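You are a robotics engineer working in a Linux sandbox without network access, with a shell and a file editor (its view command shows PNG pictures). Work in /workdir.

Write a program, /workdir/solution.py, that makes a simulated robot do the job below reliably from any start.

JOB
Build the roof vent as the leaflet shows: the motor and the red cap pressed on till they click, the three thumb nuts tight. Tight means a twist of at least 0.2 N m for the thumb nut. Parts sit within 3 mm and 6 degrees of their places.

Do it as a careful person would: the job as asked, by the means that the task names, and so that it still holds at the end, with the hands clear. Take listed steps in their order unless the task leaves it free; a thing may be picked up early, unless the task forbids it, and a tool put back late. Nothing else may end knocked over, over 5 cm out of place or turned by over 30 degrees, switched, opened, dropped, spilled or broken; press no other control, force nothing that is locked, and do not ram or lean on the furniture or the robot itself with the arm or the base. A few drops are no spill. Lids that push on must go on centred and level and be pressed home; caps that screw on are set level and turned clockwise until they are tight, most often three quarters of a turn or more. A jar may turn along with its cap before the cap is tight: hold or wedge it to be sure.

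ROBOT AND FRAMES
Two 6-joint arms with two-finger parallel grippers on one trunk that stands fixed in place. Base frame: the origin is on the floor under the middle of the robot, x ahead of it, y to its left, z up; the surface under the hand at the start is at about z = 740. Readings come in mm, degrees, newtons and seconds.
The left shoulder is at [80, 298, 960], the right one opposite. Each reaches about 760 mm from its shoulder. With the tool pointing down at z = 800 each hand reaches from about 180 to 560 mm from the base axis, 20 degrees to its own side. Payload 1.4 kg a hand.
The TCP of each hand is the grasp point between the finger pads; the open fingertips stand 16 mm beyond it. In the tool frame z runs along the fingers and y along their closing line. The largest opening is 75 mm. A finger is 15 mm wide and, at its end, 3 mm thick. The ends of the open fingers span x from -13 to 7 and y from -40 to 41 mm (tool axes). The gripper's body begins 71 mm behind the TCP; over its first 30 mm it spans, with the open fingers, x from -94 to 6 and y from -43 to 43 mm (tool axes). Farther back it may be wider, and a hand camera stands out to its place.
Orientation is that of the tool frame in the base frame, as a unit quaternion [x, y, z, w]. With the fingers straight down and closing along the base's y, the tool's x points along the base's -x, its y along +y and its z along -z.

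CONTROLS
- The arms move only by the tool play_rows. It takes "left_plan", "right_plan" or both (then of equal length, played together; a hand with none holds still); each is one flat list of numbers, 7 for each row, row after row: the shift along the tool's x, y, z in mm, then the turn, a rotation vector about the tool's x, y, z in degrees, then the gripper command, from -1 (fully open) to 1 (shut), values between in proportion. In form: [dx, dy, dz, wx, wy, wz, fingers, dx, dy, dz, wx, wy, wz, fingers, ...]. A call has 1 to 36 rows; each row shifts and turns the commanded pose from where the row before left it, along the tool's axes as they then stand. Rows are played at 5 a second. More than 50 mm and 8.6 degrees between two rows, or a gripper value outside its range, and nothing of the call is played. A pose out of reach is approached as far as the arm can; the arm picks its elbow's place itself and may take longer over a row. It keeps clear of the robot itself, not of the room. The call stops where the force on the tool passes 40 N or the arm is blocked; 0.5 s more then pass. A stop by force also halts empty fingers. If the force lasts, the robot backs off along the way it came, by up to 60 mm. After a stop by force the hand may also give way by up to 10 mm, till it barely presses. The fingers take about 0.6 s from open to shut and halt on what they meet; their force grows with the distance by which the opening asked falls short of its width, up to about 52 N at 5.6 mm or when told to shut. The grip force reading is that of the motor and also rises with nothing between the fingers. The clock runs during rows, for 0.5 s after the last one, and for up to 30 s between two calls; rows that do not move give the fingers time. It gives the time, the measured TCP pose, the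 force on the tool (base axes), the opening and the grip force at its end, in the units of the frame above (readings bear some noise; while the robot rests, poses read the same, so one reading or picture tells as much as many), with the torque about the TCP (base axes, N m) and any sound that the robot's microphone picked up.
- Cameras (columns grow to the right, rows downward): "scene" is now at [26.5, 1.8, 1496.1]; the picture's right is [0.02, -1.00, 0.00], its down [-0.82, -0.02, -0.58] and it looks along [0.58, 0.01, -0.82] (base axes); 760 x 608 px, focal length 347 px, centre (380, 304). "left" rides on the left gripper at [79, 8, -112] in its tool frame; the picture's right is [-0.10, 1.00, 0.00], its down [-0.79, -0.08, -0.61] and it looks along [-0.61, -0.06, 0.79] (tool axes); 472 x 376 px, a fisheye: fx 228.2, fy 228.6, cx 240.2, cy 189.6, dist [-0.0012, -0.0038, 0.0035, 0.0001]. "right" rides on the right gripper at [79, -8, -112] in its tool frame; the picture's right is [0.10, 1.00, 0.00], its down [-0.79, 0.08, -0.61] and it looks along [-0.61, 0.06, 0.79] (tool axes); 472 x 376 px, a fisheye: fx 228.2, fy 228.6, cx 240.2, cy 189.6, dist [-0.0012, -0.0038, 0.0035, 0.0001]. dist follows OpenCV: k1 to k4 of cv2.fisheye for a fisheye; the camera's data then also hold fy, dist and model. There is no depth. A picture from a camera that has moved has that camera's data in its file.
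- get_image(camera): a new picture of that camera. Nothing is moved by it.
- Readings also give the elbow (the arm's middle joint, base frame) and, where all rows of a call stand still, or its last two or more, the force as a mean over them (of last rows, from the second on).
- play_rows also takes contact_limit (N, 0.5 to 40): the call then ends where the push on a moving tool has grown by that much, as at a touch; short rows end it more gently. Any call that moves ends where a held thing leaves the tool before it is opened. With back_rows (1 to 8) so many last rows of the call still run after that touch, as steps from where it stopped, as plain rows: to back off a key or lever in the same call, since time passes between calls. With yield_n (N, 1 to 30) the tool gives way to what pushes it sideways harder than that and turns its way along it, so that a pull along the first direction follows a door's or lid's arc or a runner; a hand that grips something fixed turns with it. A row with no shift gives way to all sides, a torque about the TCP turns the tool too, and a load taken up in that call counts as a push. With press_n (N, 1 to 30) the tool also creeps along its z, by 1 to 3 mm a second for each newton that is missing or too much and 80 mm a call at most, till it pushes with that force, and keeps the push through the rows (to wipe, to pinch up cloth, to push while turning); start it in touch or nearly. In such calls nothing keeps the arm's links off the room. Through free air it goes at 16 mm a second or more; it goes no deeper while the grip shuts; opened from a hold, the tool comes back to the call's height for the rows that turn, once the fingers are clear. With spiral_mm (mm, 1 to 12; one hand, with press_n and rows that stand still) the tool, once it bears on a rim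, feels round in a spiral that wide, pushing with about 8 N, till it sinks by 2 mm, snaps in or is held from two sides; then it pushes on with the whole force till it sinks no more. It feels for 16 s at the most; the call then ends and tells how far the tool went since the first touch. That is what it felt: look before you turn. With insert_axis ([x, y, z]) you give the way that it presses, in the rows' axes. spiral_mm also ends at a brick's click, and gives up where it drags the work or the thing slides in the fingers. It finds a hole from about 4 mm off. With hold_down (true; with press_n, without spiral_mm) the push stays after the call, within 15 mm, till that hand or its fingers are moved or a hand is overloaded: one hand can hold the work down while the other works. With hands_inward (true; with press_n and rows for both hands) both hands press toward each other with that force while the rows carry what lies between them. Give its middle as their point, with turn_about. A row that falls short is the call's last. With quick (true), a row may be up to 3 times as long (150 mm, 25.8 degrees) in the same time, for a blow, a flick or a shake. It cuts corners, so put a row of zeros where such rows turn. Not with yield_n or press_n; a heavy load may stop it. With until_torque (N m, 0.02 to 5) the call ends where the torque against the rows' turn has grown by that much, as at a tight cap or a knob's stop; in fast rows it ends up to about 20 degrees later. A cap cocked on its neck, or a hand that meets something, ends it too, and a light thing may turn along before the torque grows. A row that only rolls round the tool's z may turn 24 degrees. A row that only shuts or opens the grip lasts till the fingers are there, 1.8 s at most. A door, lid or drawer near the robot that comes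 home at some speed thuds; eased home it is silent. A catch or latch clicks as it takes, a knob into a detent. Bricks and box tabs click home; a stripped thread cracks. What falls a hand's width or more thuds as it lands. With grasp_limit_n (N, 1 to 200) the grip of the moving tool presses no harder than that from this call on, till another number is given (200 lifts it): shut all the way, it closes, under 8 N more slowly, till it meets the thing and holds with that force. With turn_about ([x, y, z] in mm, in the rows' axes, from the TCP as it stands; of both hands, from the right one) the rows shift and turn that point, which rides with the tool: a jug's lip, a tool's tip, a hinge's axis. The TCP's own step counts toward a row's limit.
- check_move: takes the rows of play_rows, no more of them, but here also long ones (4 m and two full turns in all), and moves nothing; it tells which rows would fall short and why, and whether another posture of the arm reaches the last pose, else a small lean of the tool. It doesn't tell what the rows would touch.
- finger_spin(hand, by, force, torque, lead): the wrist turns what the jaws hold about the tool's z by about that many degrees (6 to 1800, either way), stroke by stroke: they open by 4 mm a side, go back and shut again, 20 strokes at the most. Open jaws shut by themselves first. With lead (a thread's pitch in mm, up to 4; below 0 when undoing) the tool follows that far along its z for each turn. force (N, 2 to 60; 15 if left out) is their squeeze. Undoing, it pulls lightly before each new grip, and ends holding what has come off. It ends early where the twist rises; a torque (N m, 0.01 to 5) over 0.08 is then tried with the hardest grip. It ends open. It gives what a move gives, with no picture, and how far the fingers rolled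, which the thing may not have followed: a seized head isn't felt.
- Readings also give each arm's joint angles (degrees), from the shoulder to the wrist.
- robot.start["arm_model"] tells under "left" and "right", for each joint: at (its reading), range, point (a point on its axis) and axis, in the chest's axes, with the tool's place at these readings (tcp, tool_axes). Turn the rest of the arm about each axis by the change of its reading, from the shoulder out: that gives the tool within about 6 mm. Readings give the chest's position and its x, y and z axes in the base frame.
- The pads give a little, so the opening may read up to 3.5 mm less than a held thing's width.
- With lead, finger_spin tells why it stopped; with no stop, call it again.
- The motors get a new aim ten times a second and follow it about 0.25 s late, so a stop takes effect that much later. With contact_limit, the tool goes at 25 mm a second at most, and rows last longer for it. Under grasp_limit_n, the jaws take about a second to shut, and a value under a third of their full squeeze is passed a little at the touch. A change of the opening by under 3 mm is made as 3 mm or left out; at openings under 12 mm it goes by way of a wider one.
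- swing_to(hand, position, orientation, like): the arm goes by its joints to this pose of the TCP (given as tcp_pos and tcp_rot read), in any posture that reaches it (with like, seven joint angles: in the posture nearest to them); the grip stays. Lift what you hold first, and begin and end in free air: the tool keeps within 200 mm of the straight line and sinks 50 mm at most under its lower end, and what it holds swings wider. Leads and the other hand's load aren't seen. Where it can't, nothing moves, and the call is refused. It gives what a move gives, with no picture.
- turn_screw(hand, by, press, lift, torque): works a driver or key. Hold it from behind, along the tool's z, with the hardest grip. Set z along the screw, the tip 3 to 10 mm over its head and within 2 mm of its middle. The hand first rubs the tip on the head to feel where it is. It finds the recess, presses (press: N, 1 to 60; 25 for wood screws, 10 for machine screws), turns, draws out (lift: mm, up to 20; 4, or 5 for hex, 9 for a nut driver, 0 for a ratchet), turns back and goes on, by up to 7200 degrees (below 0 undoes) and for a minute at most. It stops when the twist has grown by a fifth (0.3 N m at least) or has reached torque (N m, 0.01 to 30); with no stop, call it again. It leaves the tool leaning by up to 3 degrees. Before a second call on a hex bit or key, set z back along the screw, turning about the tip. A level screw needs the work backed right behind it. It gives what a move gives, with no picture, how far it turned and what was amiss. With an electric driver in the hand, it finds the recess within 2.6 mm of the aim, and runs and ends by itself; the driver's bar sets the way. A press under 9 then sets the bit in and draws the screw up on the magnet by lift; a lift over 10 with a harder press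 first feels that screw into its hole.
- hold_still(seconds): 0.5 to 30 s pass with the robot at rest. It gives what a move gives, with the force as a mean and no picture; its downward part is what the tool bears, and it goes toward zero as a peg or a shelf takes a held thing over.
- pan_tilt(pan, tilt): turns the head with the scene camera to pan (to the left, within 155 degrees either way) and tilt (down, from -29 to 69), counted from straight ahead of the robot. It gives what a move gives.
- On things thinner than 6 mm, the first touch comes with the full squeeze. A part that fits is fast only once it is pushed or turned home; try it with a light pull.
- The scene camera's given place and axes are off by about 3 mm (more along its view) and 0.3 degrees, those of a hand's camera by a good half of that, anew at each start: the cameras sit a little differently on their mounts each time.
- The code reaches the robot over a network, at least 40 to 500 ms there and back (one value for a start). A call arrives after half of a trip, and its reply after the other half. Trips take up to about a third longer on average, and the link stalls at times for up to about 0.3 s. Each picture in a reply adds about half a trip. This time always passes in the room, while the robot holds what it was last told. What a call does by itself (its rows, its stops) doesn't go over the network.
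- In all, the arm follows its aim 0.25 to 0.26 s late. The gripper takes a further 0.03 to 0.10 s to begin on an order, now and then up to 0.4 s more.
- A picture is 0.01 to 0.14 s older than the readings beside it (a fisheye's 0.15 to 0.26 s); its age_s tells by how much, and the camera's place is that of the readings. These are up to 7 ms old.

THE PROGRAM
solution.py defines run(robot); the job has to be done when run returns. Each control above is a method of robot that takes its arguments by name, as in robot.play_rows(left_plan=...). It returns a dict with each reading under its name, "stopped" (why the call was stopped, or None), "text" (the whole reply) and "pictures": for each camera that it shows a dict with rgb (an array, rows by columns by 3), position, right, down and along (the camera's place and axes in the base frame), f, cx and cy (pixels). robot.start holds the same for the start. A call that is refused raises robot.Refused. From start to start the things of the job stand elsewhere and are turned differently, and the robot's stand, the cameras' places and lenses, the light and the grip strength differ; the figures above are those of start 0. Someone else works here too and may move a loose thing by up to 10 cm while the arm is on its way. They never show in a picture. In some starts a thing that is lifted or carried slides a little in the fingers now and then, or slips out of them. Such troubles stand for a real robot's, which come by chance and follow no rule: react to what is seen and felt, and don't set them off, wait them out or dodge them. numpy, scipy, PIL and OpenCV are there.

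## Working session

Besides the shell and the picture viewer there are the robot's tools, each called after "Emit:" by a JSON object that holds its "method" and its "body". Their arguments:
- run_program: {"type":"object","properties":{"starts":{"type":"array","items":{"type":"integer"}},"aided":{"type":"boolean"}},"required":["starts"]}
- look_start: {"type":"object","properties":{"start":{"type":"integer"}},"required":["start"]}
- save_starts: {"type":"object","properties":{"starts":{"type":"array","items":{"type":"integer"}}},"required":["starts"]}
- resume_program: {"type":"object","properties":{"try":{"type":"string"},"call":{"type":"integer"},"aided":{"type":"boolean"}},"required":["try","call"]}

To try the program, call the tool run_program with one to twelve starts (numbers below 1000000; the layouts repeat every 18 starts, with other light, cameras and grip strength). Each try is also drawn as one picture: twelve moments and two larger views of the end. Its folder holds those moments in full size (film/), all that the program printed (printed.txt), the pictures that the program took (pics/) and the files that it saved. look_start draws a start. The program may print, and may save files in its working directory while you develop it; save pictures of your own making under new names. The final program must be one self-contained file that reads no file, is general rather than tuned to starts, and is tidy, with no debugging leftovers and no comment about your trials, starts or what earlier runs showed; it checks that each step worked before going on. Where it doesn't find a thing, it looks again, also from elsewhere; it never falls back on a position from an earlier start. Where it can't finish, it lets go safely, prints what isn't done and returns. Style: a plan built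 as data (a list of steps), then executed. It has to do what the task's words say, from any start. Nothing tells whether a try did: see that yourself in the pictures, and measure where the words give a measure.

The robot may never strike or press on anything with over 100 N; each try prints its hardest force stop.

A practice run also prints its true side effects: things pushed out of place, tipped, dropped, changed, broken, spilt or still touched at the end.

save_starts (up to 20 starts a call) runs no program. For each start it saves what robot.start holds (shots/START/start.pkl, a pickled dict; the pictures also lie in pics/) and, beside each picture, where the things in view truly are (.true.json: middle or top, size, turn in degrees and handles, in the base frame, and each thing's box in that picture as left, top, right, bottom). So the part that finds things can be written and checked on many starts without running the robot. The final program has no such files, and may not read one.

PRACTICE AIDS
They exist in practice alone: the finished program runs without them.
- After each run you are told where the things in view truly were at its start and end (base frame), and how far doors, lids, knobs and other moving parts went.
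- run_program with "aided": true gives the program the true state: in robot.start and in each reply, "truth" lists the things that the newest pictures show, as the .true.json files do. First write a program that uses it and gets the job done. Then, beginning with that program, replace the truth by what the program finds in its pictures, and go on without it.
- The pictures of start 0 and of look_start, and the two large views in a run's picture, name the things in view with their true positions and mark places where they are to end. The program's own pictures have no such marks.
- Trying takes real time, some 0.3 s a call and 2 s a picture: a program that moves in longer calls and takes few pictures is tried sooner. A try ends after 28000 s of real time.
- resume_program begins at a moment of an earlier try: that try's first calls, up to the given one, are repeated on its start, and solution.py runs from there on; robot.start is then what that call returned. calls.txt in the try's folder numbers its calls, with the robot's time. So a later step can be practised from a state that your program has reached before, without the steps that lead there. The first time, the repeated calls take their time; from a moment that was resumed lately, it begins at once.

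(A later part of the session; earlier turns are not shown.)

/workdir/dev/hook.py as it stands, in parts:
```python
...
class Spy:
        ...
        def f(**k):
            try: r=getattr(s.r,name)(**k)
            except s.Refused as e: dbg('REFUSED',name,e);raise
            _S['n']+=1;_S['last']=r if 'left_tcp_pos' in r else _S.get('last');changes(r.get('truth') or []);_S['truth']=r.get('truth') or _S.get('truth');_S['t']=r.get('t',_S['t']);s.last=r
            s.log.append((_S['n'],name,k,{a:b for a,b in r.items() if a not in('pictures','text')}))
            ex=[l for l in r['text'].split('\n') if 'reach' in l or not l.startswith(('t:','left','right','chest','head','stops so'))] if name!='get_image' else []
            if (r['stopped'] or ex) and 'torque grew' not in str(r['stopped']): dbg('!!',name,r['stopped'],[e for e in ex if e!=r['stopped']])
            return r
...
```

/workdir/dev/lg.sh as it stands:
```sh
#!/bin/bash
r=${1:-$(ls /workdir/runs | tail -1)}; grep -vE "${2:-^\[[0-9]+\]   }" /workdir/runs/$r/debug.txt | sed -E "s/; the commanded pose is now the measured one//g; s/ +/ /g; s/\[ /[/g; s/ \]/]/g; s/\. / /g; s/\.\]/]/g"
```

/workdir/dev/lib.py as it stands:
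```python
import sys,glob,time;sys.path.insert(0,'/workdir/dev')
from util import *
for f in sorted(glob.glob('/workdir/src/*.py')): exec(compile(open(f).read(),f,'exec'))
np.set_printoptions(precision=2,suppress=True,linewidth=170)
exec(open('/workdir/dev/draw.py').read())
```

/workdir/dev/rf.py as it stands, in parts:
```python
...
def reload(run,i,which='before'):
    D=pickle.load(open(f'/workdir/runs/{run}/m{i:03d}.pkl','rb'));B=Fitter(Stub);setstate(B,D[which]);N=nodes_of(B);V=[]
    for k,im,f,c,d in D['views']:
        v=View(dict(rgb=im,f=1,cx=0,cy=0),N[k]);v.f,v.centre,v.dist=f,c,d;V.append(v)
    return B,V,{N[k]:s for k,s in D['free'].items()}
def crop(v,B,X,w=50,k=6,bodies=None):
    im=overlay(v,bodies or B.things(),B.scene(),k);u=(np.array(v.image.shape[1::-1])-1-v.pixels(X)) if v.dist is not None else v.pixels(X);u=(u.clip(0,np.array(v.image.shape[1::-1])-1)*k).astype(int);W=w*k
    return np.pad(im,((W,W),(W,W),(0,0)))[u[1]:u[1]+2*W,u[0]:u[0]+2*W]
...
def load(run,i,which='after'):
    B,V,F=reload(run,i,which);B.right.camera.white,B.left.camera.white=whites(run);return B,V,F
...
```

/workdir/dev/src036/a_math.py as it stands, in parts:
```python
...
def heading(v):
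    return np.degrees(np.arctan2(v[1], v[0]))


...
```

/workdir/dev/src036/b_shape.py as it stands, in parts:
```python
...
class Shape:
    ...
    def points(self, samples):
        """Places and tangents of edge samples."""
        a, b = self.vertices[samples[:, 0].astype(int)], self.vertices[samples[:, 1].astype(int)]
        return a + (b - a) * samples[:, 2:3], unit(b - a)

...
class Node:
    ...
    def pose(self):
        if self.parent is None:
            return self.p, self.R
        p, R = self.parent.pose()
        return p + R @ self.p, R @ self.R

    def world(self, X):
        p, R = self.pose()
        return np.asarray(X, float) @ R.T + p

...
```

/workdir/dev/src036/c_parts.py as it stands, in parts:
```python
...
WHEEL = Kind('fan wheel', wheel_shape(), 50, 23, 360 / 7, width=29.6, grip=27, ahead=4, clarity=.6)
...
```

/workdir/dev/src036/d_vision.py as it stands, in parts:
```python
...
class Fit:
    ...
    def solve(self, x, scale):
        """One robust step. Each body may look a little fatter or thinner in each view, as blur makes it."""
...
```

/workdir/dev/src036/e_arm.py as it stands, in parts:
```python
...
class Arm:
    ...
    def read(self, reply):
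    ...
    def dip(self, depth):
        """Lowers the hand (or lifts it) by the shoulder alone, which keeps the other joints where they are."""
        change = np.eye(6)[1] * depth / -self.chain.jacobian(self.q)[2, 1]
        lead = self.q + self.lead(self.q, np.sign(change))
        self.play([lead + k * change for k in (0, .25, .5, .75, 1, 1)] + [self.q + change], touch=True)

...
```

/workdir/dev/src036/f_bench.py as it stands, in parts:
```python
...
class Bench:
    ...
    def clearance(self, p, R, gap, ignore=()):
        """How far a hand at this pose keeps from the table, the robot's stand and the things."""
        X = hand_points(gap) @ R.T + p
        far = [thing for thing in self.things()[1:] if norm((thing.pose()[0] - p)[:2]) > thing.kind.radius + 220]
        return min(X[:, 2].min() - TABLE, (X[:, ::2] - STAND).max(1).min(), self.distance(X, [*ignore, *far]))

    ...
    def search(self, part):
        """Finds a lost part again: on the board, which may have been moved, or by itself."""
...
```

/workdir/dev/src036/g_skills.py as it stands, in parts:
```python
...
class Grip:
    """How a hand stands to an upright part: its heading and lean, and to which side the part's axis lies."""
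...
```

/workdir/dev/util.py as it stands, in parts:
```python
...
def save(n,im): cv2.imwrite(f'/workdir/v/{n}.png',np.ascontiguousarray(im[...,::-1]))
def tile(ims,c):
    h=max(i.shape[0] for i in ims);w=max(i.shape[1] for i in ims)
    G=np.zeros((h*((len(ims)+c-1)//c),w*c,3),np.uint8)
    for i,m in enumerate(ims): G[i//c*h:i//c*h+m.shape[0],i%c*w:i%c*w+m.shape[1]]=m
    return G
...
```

View /workdir/v/a.png

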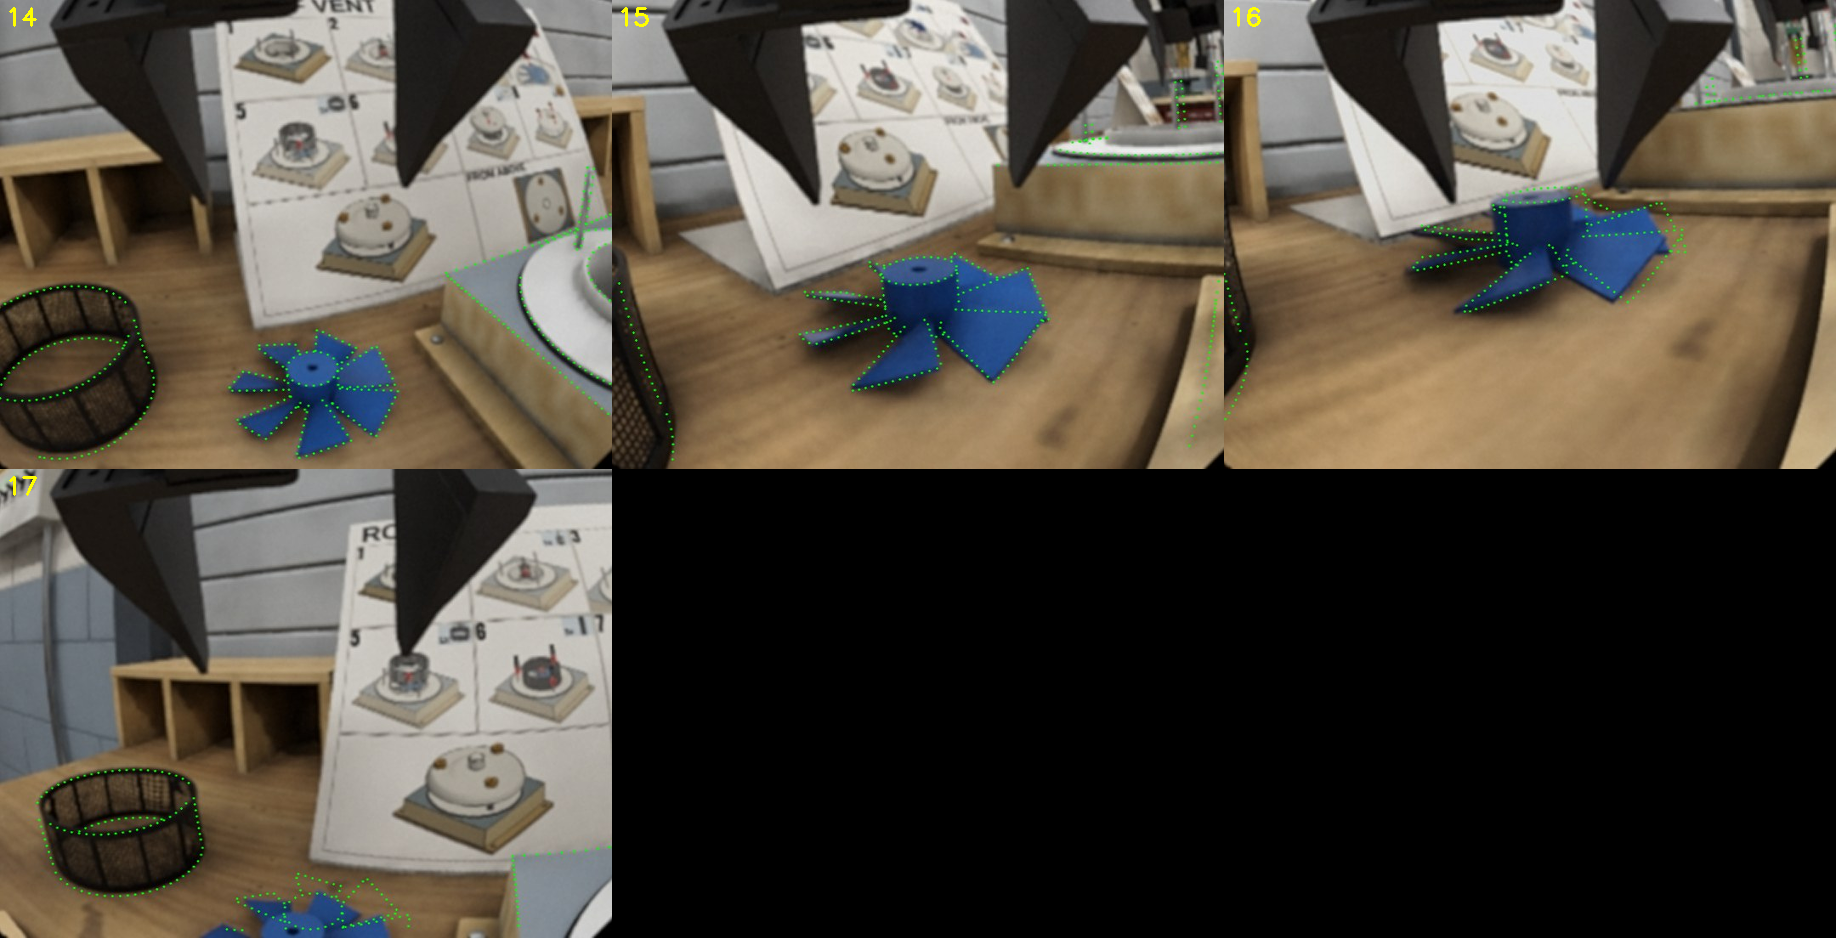

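```bash
cd /workdir && export OMP_NUM_THREADS=1 OPENBLAS_NUM_THREADS=1; cat > /tmp/st.py <<'E'
import pickle,numpy as np,glob,re
rows=[]
for d in sorted(glob.glob('runs/029_*')+glob.glob('runs/03[1-8]_*')):
    try: L=pickle.load(open(d+'/calls.pkl','rb'))
    except Exception: continue
    T=open(d+'/debug.txt').read().split('\n');R={n:(k,r) for n,name,k,r in L};step=None;np_=0
    for l in T:
        if ' STEP ' in l: step=l.split('STEP ')[1].strip('-')
        if '  move' in l: np_=0;mv=l
        if '  pulse' in l: np_+=1
        if 'jaws (0' in l:
            n=int(l[1:l.index(']')]);k,r=R[n];h='left' if 'left_plan' in k else 'right'
            rows.append((r[h+'_joint angles'][3],d[5:],int(d.split('start')[1])%18,step,np_,re.sub(' +',' ',mv[mv.index('err'):mv.index('eq')])))
rows.sort()
for r in rows[:32]: print(*r)
print(len(rows))
E
python3 /tmp/st.py; cat > /tmp/g.py <<'E'
exec(open('/workdir/dev/rf.py').read())
B,V,F=reload('038_start222',14,'after');A=B.left;part=B.parts['wheel'];nat=heading(part.p-A.chain.points[0]);print(part.p,nat)
for lean in range(37,59,3):
    s=''
    for turn in range(-48,49,6):
        p,R=Grip(nat+turn,lean).pose(WHEEL,part.p);q=A.solve(p,R)
        s+=f"{0 if q is None else q[2]:3.0f}/{B.clearance(p,R,52,[part]):<3.0f}"
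    print(lean,s)
E
python3 /tmp/g.py
```

```text
42.6 031_start156 12 screen 2 err [-1.3 1.7 -0.4] 
43.1 029_start138 12 screen 1 err [ 0.2 -0.4 -1. ] 
43.4 035_start192 12 screen 2 err [-0.5 1. -0.8] 
50.0 029_start136 10 wheel 4 err [0.2 0.9 0.8] 
50.9 035_start190 10 wheel 2 err [ 0.2 0.9 -0.8] 
51.4 036_start208 10 wheel 1 err [-0. 0. -0.6] 
51.8 031_start160 16 sleeve 2 2 err [ 1.8 -1.3 0.6] 
51.8 038_start226 10 wheel 2 err [-0.8 0.5 -2.2] 
53.5 036_start208 10 screen 1 err [ 0.6 -1.2 -0.9] 
53.9 035_start190 10 screen 7 err [0.3 0.2 0.8] 
54.3 031_start157 13 sleeve 2 1 err [ 0.1 -2. -2. ] 
54.7 029_start136 10 screen 1 err [ 0.2 0.4 -0.1] 
57.3 038_start222 6 wheel 2 err [-1.7 -1.7 -1.6] 
57.4 033_start172 10 screen 1 err [-0.1 -0.5 -0.3] 
60.2 033_start178 16 screen 1 err [-0. -0.4 -1.1] 
60.6 037_start214 16 screen 1 err [-1.9 -0.2 -1.1] 
61.4 035_start186 6 screen 1 err [-0.2 -0.1 -3.2] 
61.7 031_start160 16 screen 3 err [-0.2 -0.3 0.4] 
61.9 036_start204 6 screen 0 err [-0.2 0.2 -1.7] 
62.2 038_start222 6 screen 0 err [-2.2 0.2 -3.6] 
62.4 031_start147 3 wheel 1 err [3. 0.6 4.6] 
62.6 029_start150 6 screen 2 err [0.3 0.6 2.2] 
62.6 029_start150 6 wheel 8 err [-1.6 5.3 2.2] 
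62.8 031_start168 6 screen 0 err [-2.3 1.3 -4. ] 
63.3 029_start142 16 screen 1 err [0.7 0.5 1.6] 
63.7 036_start201 3 wheel 8 err [-0.1 0.9 -0.2] 
63.9 035_start196 16 screen 1 err [-0.6 -0.1 0.1] 
64.9 031_start149 5 wheel 3 err [ 0.7 -0.2 1.7] 
65.0 029_start139 13 screen 1 err [-0.5 0.3 -0.4] 
65.1 035_start191 11 screen 2 err [0.1 0.3 1.4] 
65.2 035_start193 13 screen 1 err [-0.1 0.4 -0.2] 
65.3 036_start203 5 wheel 2 err [ 0.1 -1.4 0.3] 
706
[664.06 210.04 740.  ] -8.470462156743448
37   0/10   0/10   0/5    0/-3   0/-4   0/-4  20/-1  25/5   26/5   25/4   18/2    0/2    0/2    0/2    0/8    0/0    0/0  
40   0/10   0/10   0/5    0/-4  28/-6  35/-5  39/-2  40/0   41/0   40/1   38/-1  34/-1  27/-1   0/-0   0/6    0/-3   0/-7 
43   0/11   0/11  15/5   34/-4  41/-5  45/-4  48/-2  50/-1  50/-1  49/0   48/-2  45/-4  40/-4  32/-2   0/3    0/-6   0/-14
46   0/11   0/11  35/5   43/-4  49/-5  53/-5  55/-3  57/0   57/0   56/1   55/-1  52/-2  48/-3  42/-1  33/2    0/-9   0/-16
49   0/8   32/8   43/5   50/-4  55/-6  59/-5  61/-3  62/1   63/1   62/2   61/-0  58/-2  55/-2  50/-0  42/1   29/-12  0/-17
52  20/0   40/0   50/0   56/-4  61/-6  64/-5  66/-3  67/-0  68/0   67/-0  66/0   64/-1  60/-1  55/0   49/0   39/-13  0/-17
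55  33/-5  47/-5  55/-5  61/-5  65/-6  68/-5  70/-5  72/-5  72/-5  72/-5  70/-5  68/-5  65/-5  60/-5  54/-4  45/-13 30/-18
58  40/-5  52/-5  59/-5  65/-5  69/-6  72/-5  74/-5  75/-5  76/-5  75/-5  74/-5  72/-5  69/-5  64/-5  58/-3  50/-13 38/-18
```

```bash
cd /workdir && cat > /tmp/pu.py <<'E'
import numpy as np,glob,re
out=[]
for d in sorted(glob.glob('runs/029_*')+glob.glob('runs/03[1-8]_*')):
    for l in open(d+'/debug.txt'):
        if '  pulse' in l:
            a,b=[np.array(x.split(),float) for x in re.findall(r'\[([^\]]*)\]',l)[1:]];out.append((abs(a-b).max().round(2),d[5:],l[:6],(b-a).round(1)))
out.sort(key=lambda o:-o[0]);print(len(out));[print(*o) for o in out[:16]]
E
python3 /tmp/pu.py; bash dev/lg.sh 038_start229 'pulse|move' | sed -n 12,75p | cut -c1-210
```

```text
4095
4.27 034_start185 [132]  [-0.2 -0.5 -0.6 -4.3 -1.1 -0.4]
3.99 038_start222 [58]   [-0.   3.6 -4.   2.8  0.   0. ]
3.97 034_start185 [134]  [ 0.  -1.   0.  -4.  -0.6 -0.6]
3.86 034_start185 [136]  [ 0.2 -0.9  0.2 -3.9 -0.5 -0.2]
3.78 034_start185 [133]  [ 0.3 -1.1 -0.4 -3.8 -0.7 -0.4]
3.31 038_start222 [57]   [ 0.1  2.3 -3.3  1.9  0.1 -0. ]
3.04 035_start194 [352]  [-0.  -0.6  3.  -2.2 -0.2  0. ]
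3.0 034_start185 [139]  [ 0.1 -0.6 -0.3 -3.  -0.8 -0.5]
2.99 029_start150 [859]  [ 0.1  0.7 -3.   1.   0.2 -0.1]
2.91 034_start185 [137]  [-0.1 -0.6 -0.5 -2.9 -0.9 -0.3]
2.9 038_start222 [54]   [ 0.   1.7 -2.9  2.  -0.2  0. ]
2.82 035_start194 [340]  [-0.   1.  -2.8  1.2  0.  -0. ]
2.63 034_start185 [135]  [ 0.3 -1.4 -0.2 -2.6 -0.6 -0.5]
2.61 031_start144 [301]  [ 0.  -1.   2.6 -0.7 -0.1  0. ]
2.53 036_start204 [753]  [-0.  -0.9  2.5 -1.2  0.1 -0. ]
2.28 029_start150 [756]  [ 0.1 -0.6  2.3 -1.  -0.  -0.2]
[17] M6 l[-0.7 -1.2 -1][-0 0.2 -0.2] vent 0.96/510 
[17] VARIANT 1 /workdir/runs/038_start229
[17] STEP motor
[17] SNAP motor t 52.1
[17] grips l 37 [(39, 34, 1), (-21, 34, 1)]
[19] M7 l[-0.4 -2.3 0.3][-0.4 -0.1 -0.2] motor[-0.1 0.3 0][-0.1 0 0] 0.75/80 parts board[0.5 -0.9 0][0 0 0.1] 0.95/56 vent 0.95/261 g2
[19] grips l 37 [(39, 34, 1), (-21, 34, 1)]
[21] M8 l[0.1 -0.4 0.1][-0.1 0 -0.1] motor[-0.5 0.1 0.3][0.1 -0.1 0] 0.72/126 parts board[-0.2 0.1 0][0 0 -0.3] 0.96/56 vent 0.90/177 g2
[23] M9 l[0.2 0.1 0.1][-0 -0 -0] motor[-0.3 0.1 0.2][-0 0.2 -0] 0.72/137 parts board[0.1 -0 0][0 0 -0.1] 0.96/56 vent 0.92/143 g2
[24] trim True 1 [-0.5 -0.1 -0.1] [0 -0 0]
[25] jaws (0, 50, 7) gap 30.8 grip 55.5 F [0 0 0]
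[30] M10 l[0.6 1.3 -1.3][0.2 0.2 0] r[0.2 0.7 0.9][-0.1 -0.1 -0.1] motor[-0 0.3 -0.6][-0.1 -1.3 0.3] 0.77/183 vent 0.89/823 g2
[30] sight foot [0.1 3.5 72.2] ax [-0.02 -0] F [-1 -1 -2] gap 30.8 TRUE [579 103 113] y176 t0 f71
[30] present foot [0.1 3.5 72.2] ax [-0.02 -0] F [-1 -1 -2] gap 30.8 
[32] trim True 1 [-0.5 0.7 1.7] [-0.3 0 0.5]
[34] M11 l[-0.7 0.1 -0.5][0.1 0.1 0.1] r[-0.1 0 -0][-0 0 -0] motor[0.4 -0.1 -1.3][0.1 -2 0.1] 0.82/169 vent 0.90/876 g2
[34] sight foot [-1.7 0.9 37.1] ax [-0.01 0.01] F [0 0 -2] gap 30.8 TRUE [580 101 77] y177 t1 f34
[37] trim True 3 [-0.6 0.7 -0.9] [-0.9 -0.6 0.3]
[39] M12 l[-0.5 -0.4 -0][0 0.1 -0] r[0 -0 0.1][-0 -0 -0] motor[0.8 -0 -0.8][0.2 -1.4 0.1] 0.75/161 vent 0.90/882 g2
[39] sight foot [-1.7 0.5 34.4] ax [0 0.01] F [1 0 0] gap 30.8 TRUE [581 100 74] y177 t1 f32
[47] trim False 8 [-2 0.4 -0.4] [-0.5 -0.2 -1]
[49] M13 l[0 0.6 -0][0 0 0.1] r[-0.1 0.3 0.1][-0 -0 0] motor[0.2 0.3 -1.1][-0 -2.2 0.3] 0.76/165 vent 0.88/884 g2
[49] sight foot [-2 1.3 35.4] ax [-0.02 0.01] F [1 0 0] gap 30.8 TRUE [581 100 74] y176 t1 f32
[58] trim False 9 [-2.2 0.9 0.8] [-0.6 -1 0.1]
[60] M14 l[-0.2 0.2 -0.2][0 0 0.1] r[0.3 0.1 0.3][-0 -0.1 -0] motor[1.6 -0 -1.6][0.1 -1 0.2] 0.67/169 vent 0.87/882 g2
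[60] sight foot [-4 1.7 36.1] ax [0 0] F [1 0 0] gap 30.8 TRUE [581 100 74] y176 t1 f32
[60] align foot [-4 1.7 36.1] ax [0 0] F [1 0 0] gap 30.8 
[61] dip[7.1] foot [-4.3 1.8 35.5] ax [0 0] F [-1 0 0] gap 30.8 
[62] wiggle[] foot [-6.3 2.5 26.8] ax [0.02 0] F [1 0 1] gap 30.8 
[64] M15 l[0.6 -0.5 1.3][-0.1 -0.1 0.1] r[0.1 -0.1 0][-0 -0 -0] motor[0.8 -0 -0.2][0.1 -0.1 0.1] 0.70/141 vent 0.88/886 g3
[64] sight foot [-6.3 2.2 27.9] ax [0.03 -0] F [1 0 1] gap 30.8 TRUE [580 100 66] y176 t2 f24
[74] trim False 9 [-5.4 2 0.6] [0.6 1.6 -1.3]
[76] M16 l[-0.2 0.5 0.2][0.1 0 0.1] r[-0.1 0.2 0.2][0 0 0] motor[-3.4 -0.2 2.3][0.2 -3.7 0.1] 0.80/165 vent 0.88/881 g2
[76] SLID [-3.4 -0.2 2.3] [0.2 -3.6 0.1]
[76] sight foot [-1.1 0.6 35.7] ax [-0.03 0.01] F [-2 2 2] gap 30.8 TRUE [581 100 74] y175 t2 f32
[84] trim False 8 [-1.7 1.1 1.2] [-1.1 -1.7 0.8]
[86] M17 l[-0.2 -0.7 -0.3][0 0 0] r[0.1 0 0][-0 -0 0] motor[0.3 -0 0.1][0.1 -2.9 0.1] 0.80/164 vent 0.87/884 g2
[86] sight foot [-1.4 0.1 35.6] ax [-0.02 0.01] F [0 0 0] gap 30.8 TRUE [581 99 74] y175 t2 f32
[95] trim False 9 [-1.4 0.1 1] [-0.9 -1 0]
[97] M18 l[-0.3 0.2 -0.1][0 0.1 0] r[-0 0.1 0.1][-0 -0 0] motor[0 0 -0.1][0.1 -2.9 0.1] 0.80/166 vent 0.88/880 g2
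[97] sight foot [-1.1 0.1 35.9] ax [-0.02 0.01] F [0 1 0] gap 30.8 TRUE [581 99 75] y176 t2 f32
[106] trim False 9 [-1.5 0.5 1.3] [-0.9 -1 0.1]
[108] M19 l[-0.2 -0.1 -0.1][0 0 0.1] r[-0.1 0.1 0][-0 -0 0] motor[-0 0.1 0.6][-0.1 -2.4 0.2] 0.77/165 vent 0.88/881 g2
[108] sight foot [-0.5 0 35.6] ax [-0.01 0.01] F [3 0 -1] gap 30.8 TRUE [582 99 75] y176 t2 f32
[108] align foot [-0.5 0 35.6] ax [-0.01 0.01] F [3 0 -1] gap 30.8 
[109] dip[6.6] foot [-1 0.3 34.8] ax [-0.01 0.01] F [-1 1 1] gap 30.8 
[110] wiggle[] foot [-3.3 0.8 26.1] ax [0 0.01] F [-1 -1 0] gap 30.8 
[112] M20 l[0.9 -0.1 1.3][-0.1 -0.2 0] r[0.1 -0.2 0][-0 0 -0] motor[1.2 0.2 -0.6][-0.2 -1 0.3] 0.81/139 vent 0.90/889 g3
[112] sight foot [-3.4 1.3 27.3] ax [0.02 -0] F [-1 -1 0] gap 30.8 TRUE [580 100 67] y176 t2 f24
[121] trim False 8 [1.8 -0.9 1.9] [0.1 -0.1 -0.6]
[123] M21 l[0.3 0.8 -0][0 0 0.1] r[-0 0.2 0.1][0 0 0] motor[-0.8 -0.2 -0.1][-0.1 -2.3 0.2] 0.81/171 vent 0.86/872 g2
[123] sight foot [5.2 -1.4 37.4] ax [-0.02 0.01] F [0 0 -2] gap 30.8 TRUE [587 98 76] y175 t1 f34
[132] trim False 9 [2.5 -0.7 2.4] [-0.5 -1.3 -0.1]
[134] M22 l[0.1 0.4 0][0 0 -0] r[0 0.1 0.1][-0 -0 -0] motor[-0.1 -0.1 0][-0.1 -2.6 0.1] 0.83/172 vent 0.87/872 g2
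[134] sight foot [5.2 -1.3 37.5] ax [-0.03 0.01] F [0 0 -1] gap 30.8 TRUE [587 98 76] y175 t1 f34
[143] trim False 9 [2.3 -1 2.4] [-0.9 -1.3 1.1]
[145] M23 l[0.2 0.3 0.1][0 -0 0] r[0 0.1 0.1][-0 -0 -0] motor[0 -0 0][-0 -2.5 0.1] 0.81/171 vent 0.87/871 g2
[145] sight foot [5.1 -1.7 37.5] ax [-0.02 0.02] F [0 -1 0] gap 30.8 TRUE [587 98 76] y176 t1 f34
[153] trim False 8 [2.7 0.1 2.5] [-0.7 -1.3 -0.1]
[155] M24 l[-0.2 -0.8 -0][-0 -0 -0.1] r[0 0.1 0.1][0 -0 -0] motor[0.1 0 -0.1][-0 -2.6 0.1] 0.83/172 vent 0.88/871 g2
[155] sight foot [5 -1.5 37.6] ax [-0.02 0.01] F [-2 -1 -1] gap 30.8 TRUE [587 98 76] y176 t1 f34
[155] align foot [5 -1.5 37.6] ax [-0.02 0.01] F [-2 -1 -1] gap 30.8 
[156] dip[8.6] foot [5.1 -1.6 37.2] ax [-0.02 0.01] F [-3 1 0] gap 30.8 
[157] wiggle[] foot [4.6 -1.9 35.8] ax [-0.02 0.01] F [-2 0 4] gap 30.8 
```

```bash
cd /workdir && export OMP_NUM_THREADS=1 OPENBLAS_NUM_THREADS=1; cat > /tmp/v.py <<'E'
exec(open('/workdir/dev/rf.py').read())
ims=[]
for i in (10,11,12,14):
    B,V,F=reload('038_start229',i,'after');m=B.parts['motor']
    for v in V: ims.append(cv2.resize(crop(v,B,m.world([0,0,30]),70,4),(460,460)))
save('a',tile(ims,4))
E
python3 /tmp/v.py;  bash dev/lg.sh 038_start229 'pulse|move' | sed -n 76,140p | grep -E "sight|RECOVER|jaws|INSPECT|grips" | cut -c1-150
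```

```text
[159] sight foot [5.6 -1.8 37.3] ax [-0.02 0.01] F [-2 0 4] gap 30.8 TRUE [587 98 76] y176 t1 f34
[171] sight foot [4.3 -0.8 37.8] ax [-0.03 0.01] F [-2 1 -2] gap 30.8 TRUE [587 98 76] y175 t1 f34
[182] sight foot [3.2 -1.3 37.8] ax [-0.02 0.02] F [0 0 -1] gap 30.8 TRUE [586 98 76] y176 t2 f34
[192] sight foot [2.8 -1.3 37.8] ax [-0.02 0.02] F [1 -1 -1] gap 30.8 TRUE [585 98 76] y176 t2 f34
[203] sight foot [2.8 -1.1 37] ax [-0 0.01] F [0 1 0] gap 30.8 TRUE [585 98 76] y176 t2 f34
[207] sight foot [2.8 -1.2 37.2] ax [-0.01 0.01] F [-3 0 4] gap 30.8 TRUE [585 98 76] y176 t2 f34
[219] sight foot [3 0.7 36.8] ax [0 -0.01] F [0 0 -1] gap 30.8 TRUE [585 100 76] y174 t2 f34
[229] sight foot [2.9 1.4 36.9] ax [-0 -0.01] F [0 -1 -2] gap 30.8 TRUE [584 100 77] y174 t2 f34
[233] sight foot [3.1 1.1 36.9] ax [-0 -0.01] F [-3 1 2] gap 30.8 TRUE [585 100 76] y174 t2 f34
[245] sight foot [1.8 -3.2 36.2] ax [0.02 0.01] F [-1 0 -2] gap 30.8 TRUE [583 97 77] y174 t2 f34
[256] sight foot [1.3 -2.9 36.2] ax [0.02 0.01] F [-1 1 -1] gap 30.8 TRUE [583 97 77] y174 t2 f34
[260] sight foot [1.6 -3 36.2] ax [0.02 0.01] F [-5 1 4] gap 30.8 TRUE [583 97 76] y174 t2 f34
[261] RECOVER motor Trouble('the motor does not go in') ['carry_out', 'install', 'enter']
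[265] sight foot [-0.6 -0.1 69.1] ax [0.01 -0] F [2 -1 -1] gap 30.8 TRUE [580 100 110] y174 t2 f67
[270] sight foot [-0.1 0.1 33.8] ax [0 0] F [-1 0 -2] gap 30.8 TRUE [580 100 74] y173 t1 f32
[274] sight foot [-2 0.5 25.1] ax [0.02 -0] F [0 -1 0] gap 30.8 TRUE [580 100 65] y173 t2 f23
[278] jaws (44,) gap 43.7 grip 0.1 F [-1 0 0]
[282] INSPECT motor True [0.3 15] seat 14.5 TRUE [579 100 56] y173 t0 f14
[282] grips l 38 [(0, 34, 1), (-21, 34, 1)]
[284] grips l 38 [(0, 34, 1), (-21, 34, 1)]
```

View /workdir/v/a.png

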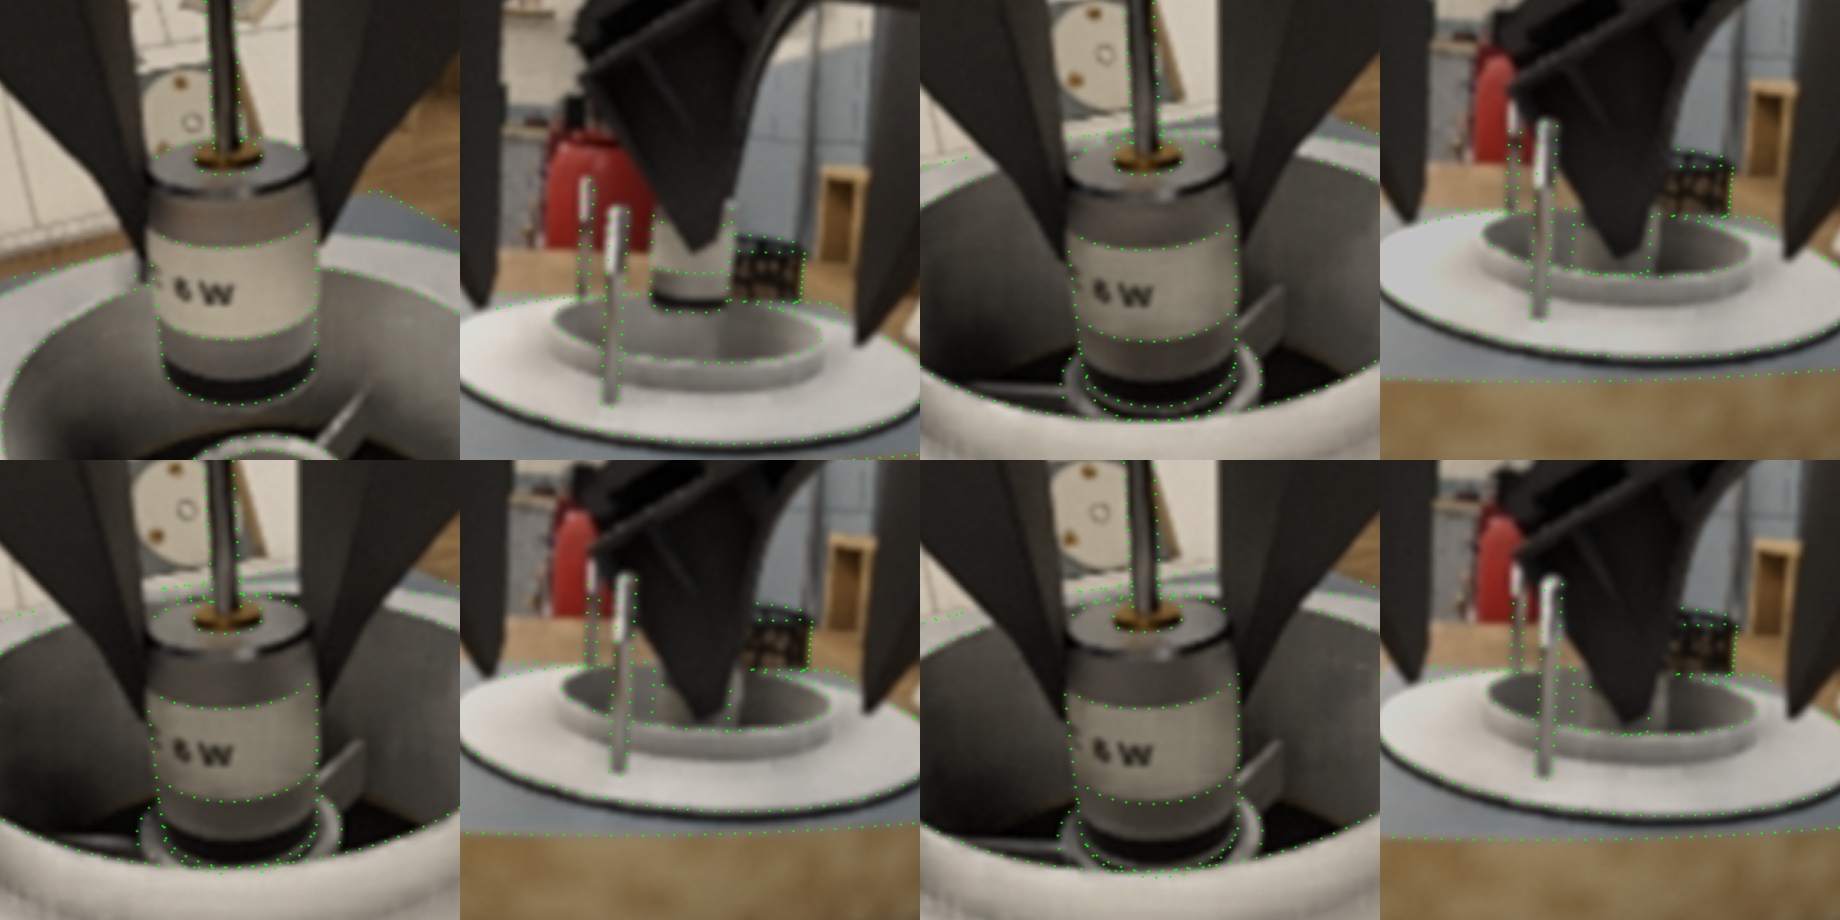

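```bash
cd /workdir && cat > /tmp/en.py <<'E'
import numpy as np,glob,re,collections
S=collections.defaultdict(list);bias=collections.defaultdict(list);big=[]
for d in sorted(glob.glob('runs/029_*')+glob.glob('runs/03[1-8]_*')):
    step=None;n=0;ns=0;tf=0
    for l in list(open(d+'/debug.txt'))+[' STEP end']:
        if ' STEP ' in l:
            if step and n: S[step.split()[0]].append((n,ns,tf));big+=[(d[5:],step,n,ns,tf)]*(n>1 or ns>5)
            step=l.split('STEP ')[1].strip();n=ns=tf=0;k=0
        if '] dip[' in l: n+=1
        if '] present' in l: k=1
        if 'trim False' in l and step and k and not n: tf+=1
        m=re.search(r'sight foot \[([^\]]*)\].* f(\d+)',l)
        if m:
            ns+=1
            if not n: bias[step.split()[0],min(ns,4)].append(float(m[1].split()[2])-int(m[2]))
for k,v in S.items():
    v=np.array(v);print(k,len(v),'dips',np.bincount(v[:,0])[1:],'sights',np.bincount(v[:,1])[3:],'trimfail',np.bincount(v[:,2]),'zbias',[f"{np.mean(b):.1f}±{np.std(b):.1f}" for j in (1,2,3,4) if (b:=bias[k,j])])
print(*big,sep='\n')
E
python3 /tmp/en.py
```

```text
Traceback (most recent call last):
  File "/tmp/en.py", line 15, in <module>
    if not n: bias[step.split()[0],min(ns,4)].append(float(m[1].split()[2])-int(m[2]))
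                   ^^^^^^^^^^
AttributeError: 'NoneType' object has no attribute 'split'
```

```bash
cd /workdir && sed -i 's/        if m:$/        if m and step:/; s/if .\] dip\[. in l: n+=1/if step and "] dip[" in l: n+=1/' /tmp/en.py && python3 /tmp/en.py
```

```text
motor 61 dips [59  1  0  0  0  0  1] sights [33 21  6  0  0  0  0  0  0  0  0  0  0  0  0  0  0  0  0  0  0  0  0  0
  0  0  0  1] trimfail [60  0  1] zbias ['1.5±0.4', '1.5±0.6', '1.7±0.6', '2.6±1.0']
wheel 51 dips [51] sights [37 13  1] trimfail [51] zbias ['0.9±0.5', '1.1±0.7', '1.0±0.4', '0.4±0.0']
cap 47 dips [32 14  1] sights [27  5 11  2  2] trimfail [47] zbias ['-0.2±0.3', '-0.3±0.3', '-0.4±0.2']
screen 50 dips [50] sights [30 19  1] trimfail [49  1] zbias ['1.6±1.0', '1.2±0.8', '1.5±0.5', '1.1±0.0']
sleeve 150 dips [149   1] sights [114  33   2   0   1] trimfail [148   2] zbias ['-0.3±0.6', '-0.3±0.5', '-0.4±0.6', '-0.5±0.0']
dome 50 dips [50] sights [44  6] trimfail [50] zbias ['1.2±0.8', '1.3±1.1', '1.7±0.7']
nut 137 dips [133   2   0   1   0   1] sights [114  19   0   1   1   0   0   0   0   0   1   0   1] trimfail [133   3   0   1] zbias ['0.3±0.5', '0.1±0.5', '0.1±0.5', '-0.8±0.0']
('029_start136', 'motor', 2, 5, 0)
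('029_start137', 'cap', 2, 5, 0)
('029_start139', 'nut 0', 6, 15, 0)
('029_start142', 'nut 0', 2, 7, 3)
('029_start143', 'cap', 2, 5, 0)
('029_start153', 'cap', 2, 5, 0)
('031_start144', 'nut 0', 4, 13, 0)
('031_start146', 'cap', 2, 5, 0)
('031_start149', 'cap', 2, 6, 0)
('031_start156', 'cap', 3, 7, 0)
('031_start157', 'cap', 2, 6, 0)
('031_start161', 'cap', 2, 5, 0)
('035_start187', 'cap', 2, 5, 0)
('035_start193', 'nut 0', 2, 6, 0)
('035_start194', 'cap', 2, 5, 0)
('035_start195', 'cap', 2, 5, 0)
('035_start197', 'cap', 2, 5, 0)
('036_start198', 'cap', 2, 7, 0)
('036_start205', 'cap', 2, 5, 0)
('036_start208', 'cap', 2, 5, 0)
('036_start209', 'sleeve 0', 2, 7, 1)
('038_start229', 'motor', 7, 30, 2)
```

```bash
cd /workdir && for c in 035_start194:340 035_start194:352 029_start150:756 029_start150:859 031_start144:301 036_start204:753; do r=${c%:*}; n=${c#*:}; echo "== $c"; grep -E -B1 -A3 "^\[$n\]   pulse" runs/$r/debug.txt | sed -E 's/ +/ /g' | cut -c1-150; done
```

```text
== 035_start194:340
[339] pulse [0. 0.7 0. 0. 0.37 0. ] [ 0.08 0.25 -0.03 -0.05 0.47 0.01]
[340] pulse [0. 0.5 0. 0. 0.25 0. ] [-0.01 1.46 -2.82 1.24 0.29 -0.01]
[340] trim False 3 [ 3.1 -1.8 5.6] [0.4 0.1 0.3]
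[341] STROKE None gap 25.2 grip 30.4 T 0.08 F [-8 2 0] z 139.3 nut 114.5 TRUE [656. 0. 122.] y-103 t0 f115 t 719.0
[343] M84 l[-0.2 -0.6 -0.6][ 0.1 -0. -0.1] nut 0[0. 0. 0.][0. 0. 0.] 0.00/0 vent 0.00/0 
== 035_start194:352
[350] M86 l[-0.3 -0.3 -0.3][-0.1 0.1 -0.1] nut 0[0. 0. 0.][0. 0. 0.] 0.00/0 vent 0.00/0 
[352] pulse [ 0. -0.25 0. 0. 0.42 -0.36] [-0.04 -0.87 3.04 -2.17 0.21 -0.33]
[353] pulse [ 0. -0.74 0. -0.15 0. 0. ] [ 0.02 -0.77 0.85 -0.73 0.02 0.02]
[354] pulse [ 0. 0. -0.54 0. 0. -0.3 ] [ 0.04 0.02 -0.98 0. -0.03 -0.21]
[354] trim False 4 [ 1.6 -1.6 2.5] [-0.3 -1.3 -0.6]
== 029_start150:756
[755] pulse [ 0. 0.96 1.3 0.94 0. -0.7 ] [-0.1 0.82 2.03 0.91 -0.04 -0.61]
[756] pulse [ 0. 0. -0.65 0. 0. -0.42] [ 0.06 -0.62 1.63 -0.96 -0.01 -0.59]
[757] pulse [ 0. 0. -1. 0. 0.11 0.03] [ 0.09 -0.04 0.09 -0.05 0.29 0.01]
[757] trim False 3 [-3.1 2.5 -5.9] [ 1.6 0.5 -0.9]
[758] STROKE None gap 25.7 grip 45.5 T 0.12 F [ 1 -2 0] z 129.5 nut 115.6 TRUE [540. -67. 122.] y-177 t0 f115 t 1495.5
== 029_start150:859
[858] M194 l[-0.2 0.3 -0.6][0. 0.1 0. ] nut 2[0. 0. 0.][0. 0. 0.] 0.55/47 vent 0.96/78 
[859] pulse [ 0. 0.77 1.06 0.75 0. -0.75] [ 0.09 1.5 -1.93 1.72 0.19 -0.82]
[860] pulse [-0.15 0. 1.29 0.6 -0.12 0.17] [-0.17 0.36 -0.76 2.01 -0.18 0.29]
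[861] pulse [0. 0. 0.94 0. 0. 0.5 ] [-0.06 -0.24 0.58 -0.2 0.02 0.58]
[861] trim False 3 [ 1.8 -1.2 5. ] [ 0.2 0.4 -0. ]
== 031_start144:301
[300] pulse [ 0. 0. 0. -0.31 0. 0.12] [ 0.01 -0.03 0.8 -1.08 -0.01 -0. ]
[301] pulse [ 0. -0.28 0. 0. 0. 0. ] [ 0.02 -1.32 2.61 -0.68 -0.09 0. ]
[303] pulse [ 0. 0. 0. -1.5 0. -0.36] [-0. 0.02 -0.01 -0.02 -0.01 -0.1 ]
[304] pulse [ 0. 0. 0. -1.5 0. -0.32] [ 0.06 -0.02 0.09 -0.11 0.01 -0.1 ]
[305] pulse [ 0. 0. 0. -1.5 0.3 0. ] [ 0.02 -0.01 0.03 0.03 0.08 0. ]
== 036_start204:753
[752] M185 l[ 0.8 -0.8 1.4][-0.4 -0.1 -0. ] nut 2[0. 0. 0.1][0. 0. 0.] 0.73/48 vent 0.91/70 
[753] pulse [ 0. 0.69 1.11 0.89 0. -0.41] [-0.05 -0.23 3.64 -0.29 0.08 -0.44]
[754] pulse [ 0. 0. -0.85 0. 0. 0.09] [ 0. -0.32 0.58 -0.31 0.01 0.05]
[755] pulse [ 0. 0. -0.76 -0.3 0. 0. ] [ 0.01 0.09 -0.3 -1.1 0.02 -0.01]
[755] trim True 3 [ 0.2 0.1 -1.8] [-0.4 -0.6 -0.4]
```

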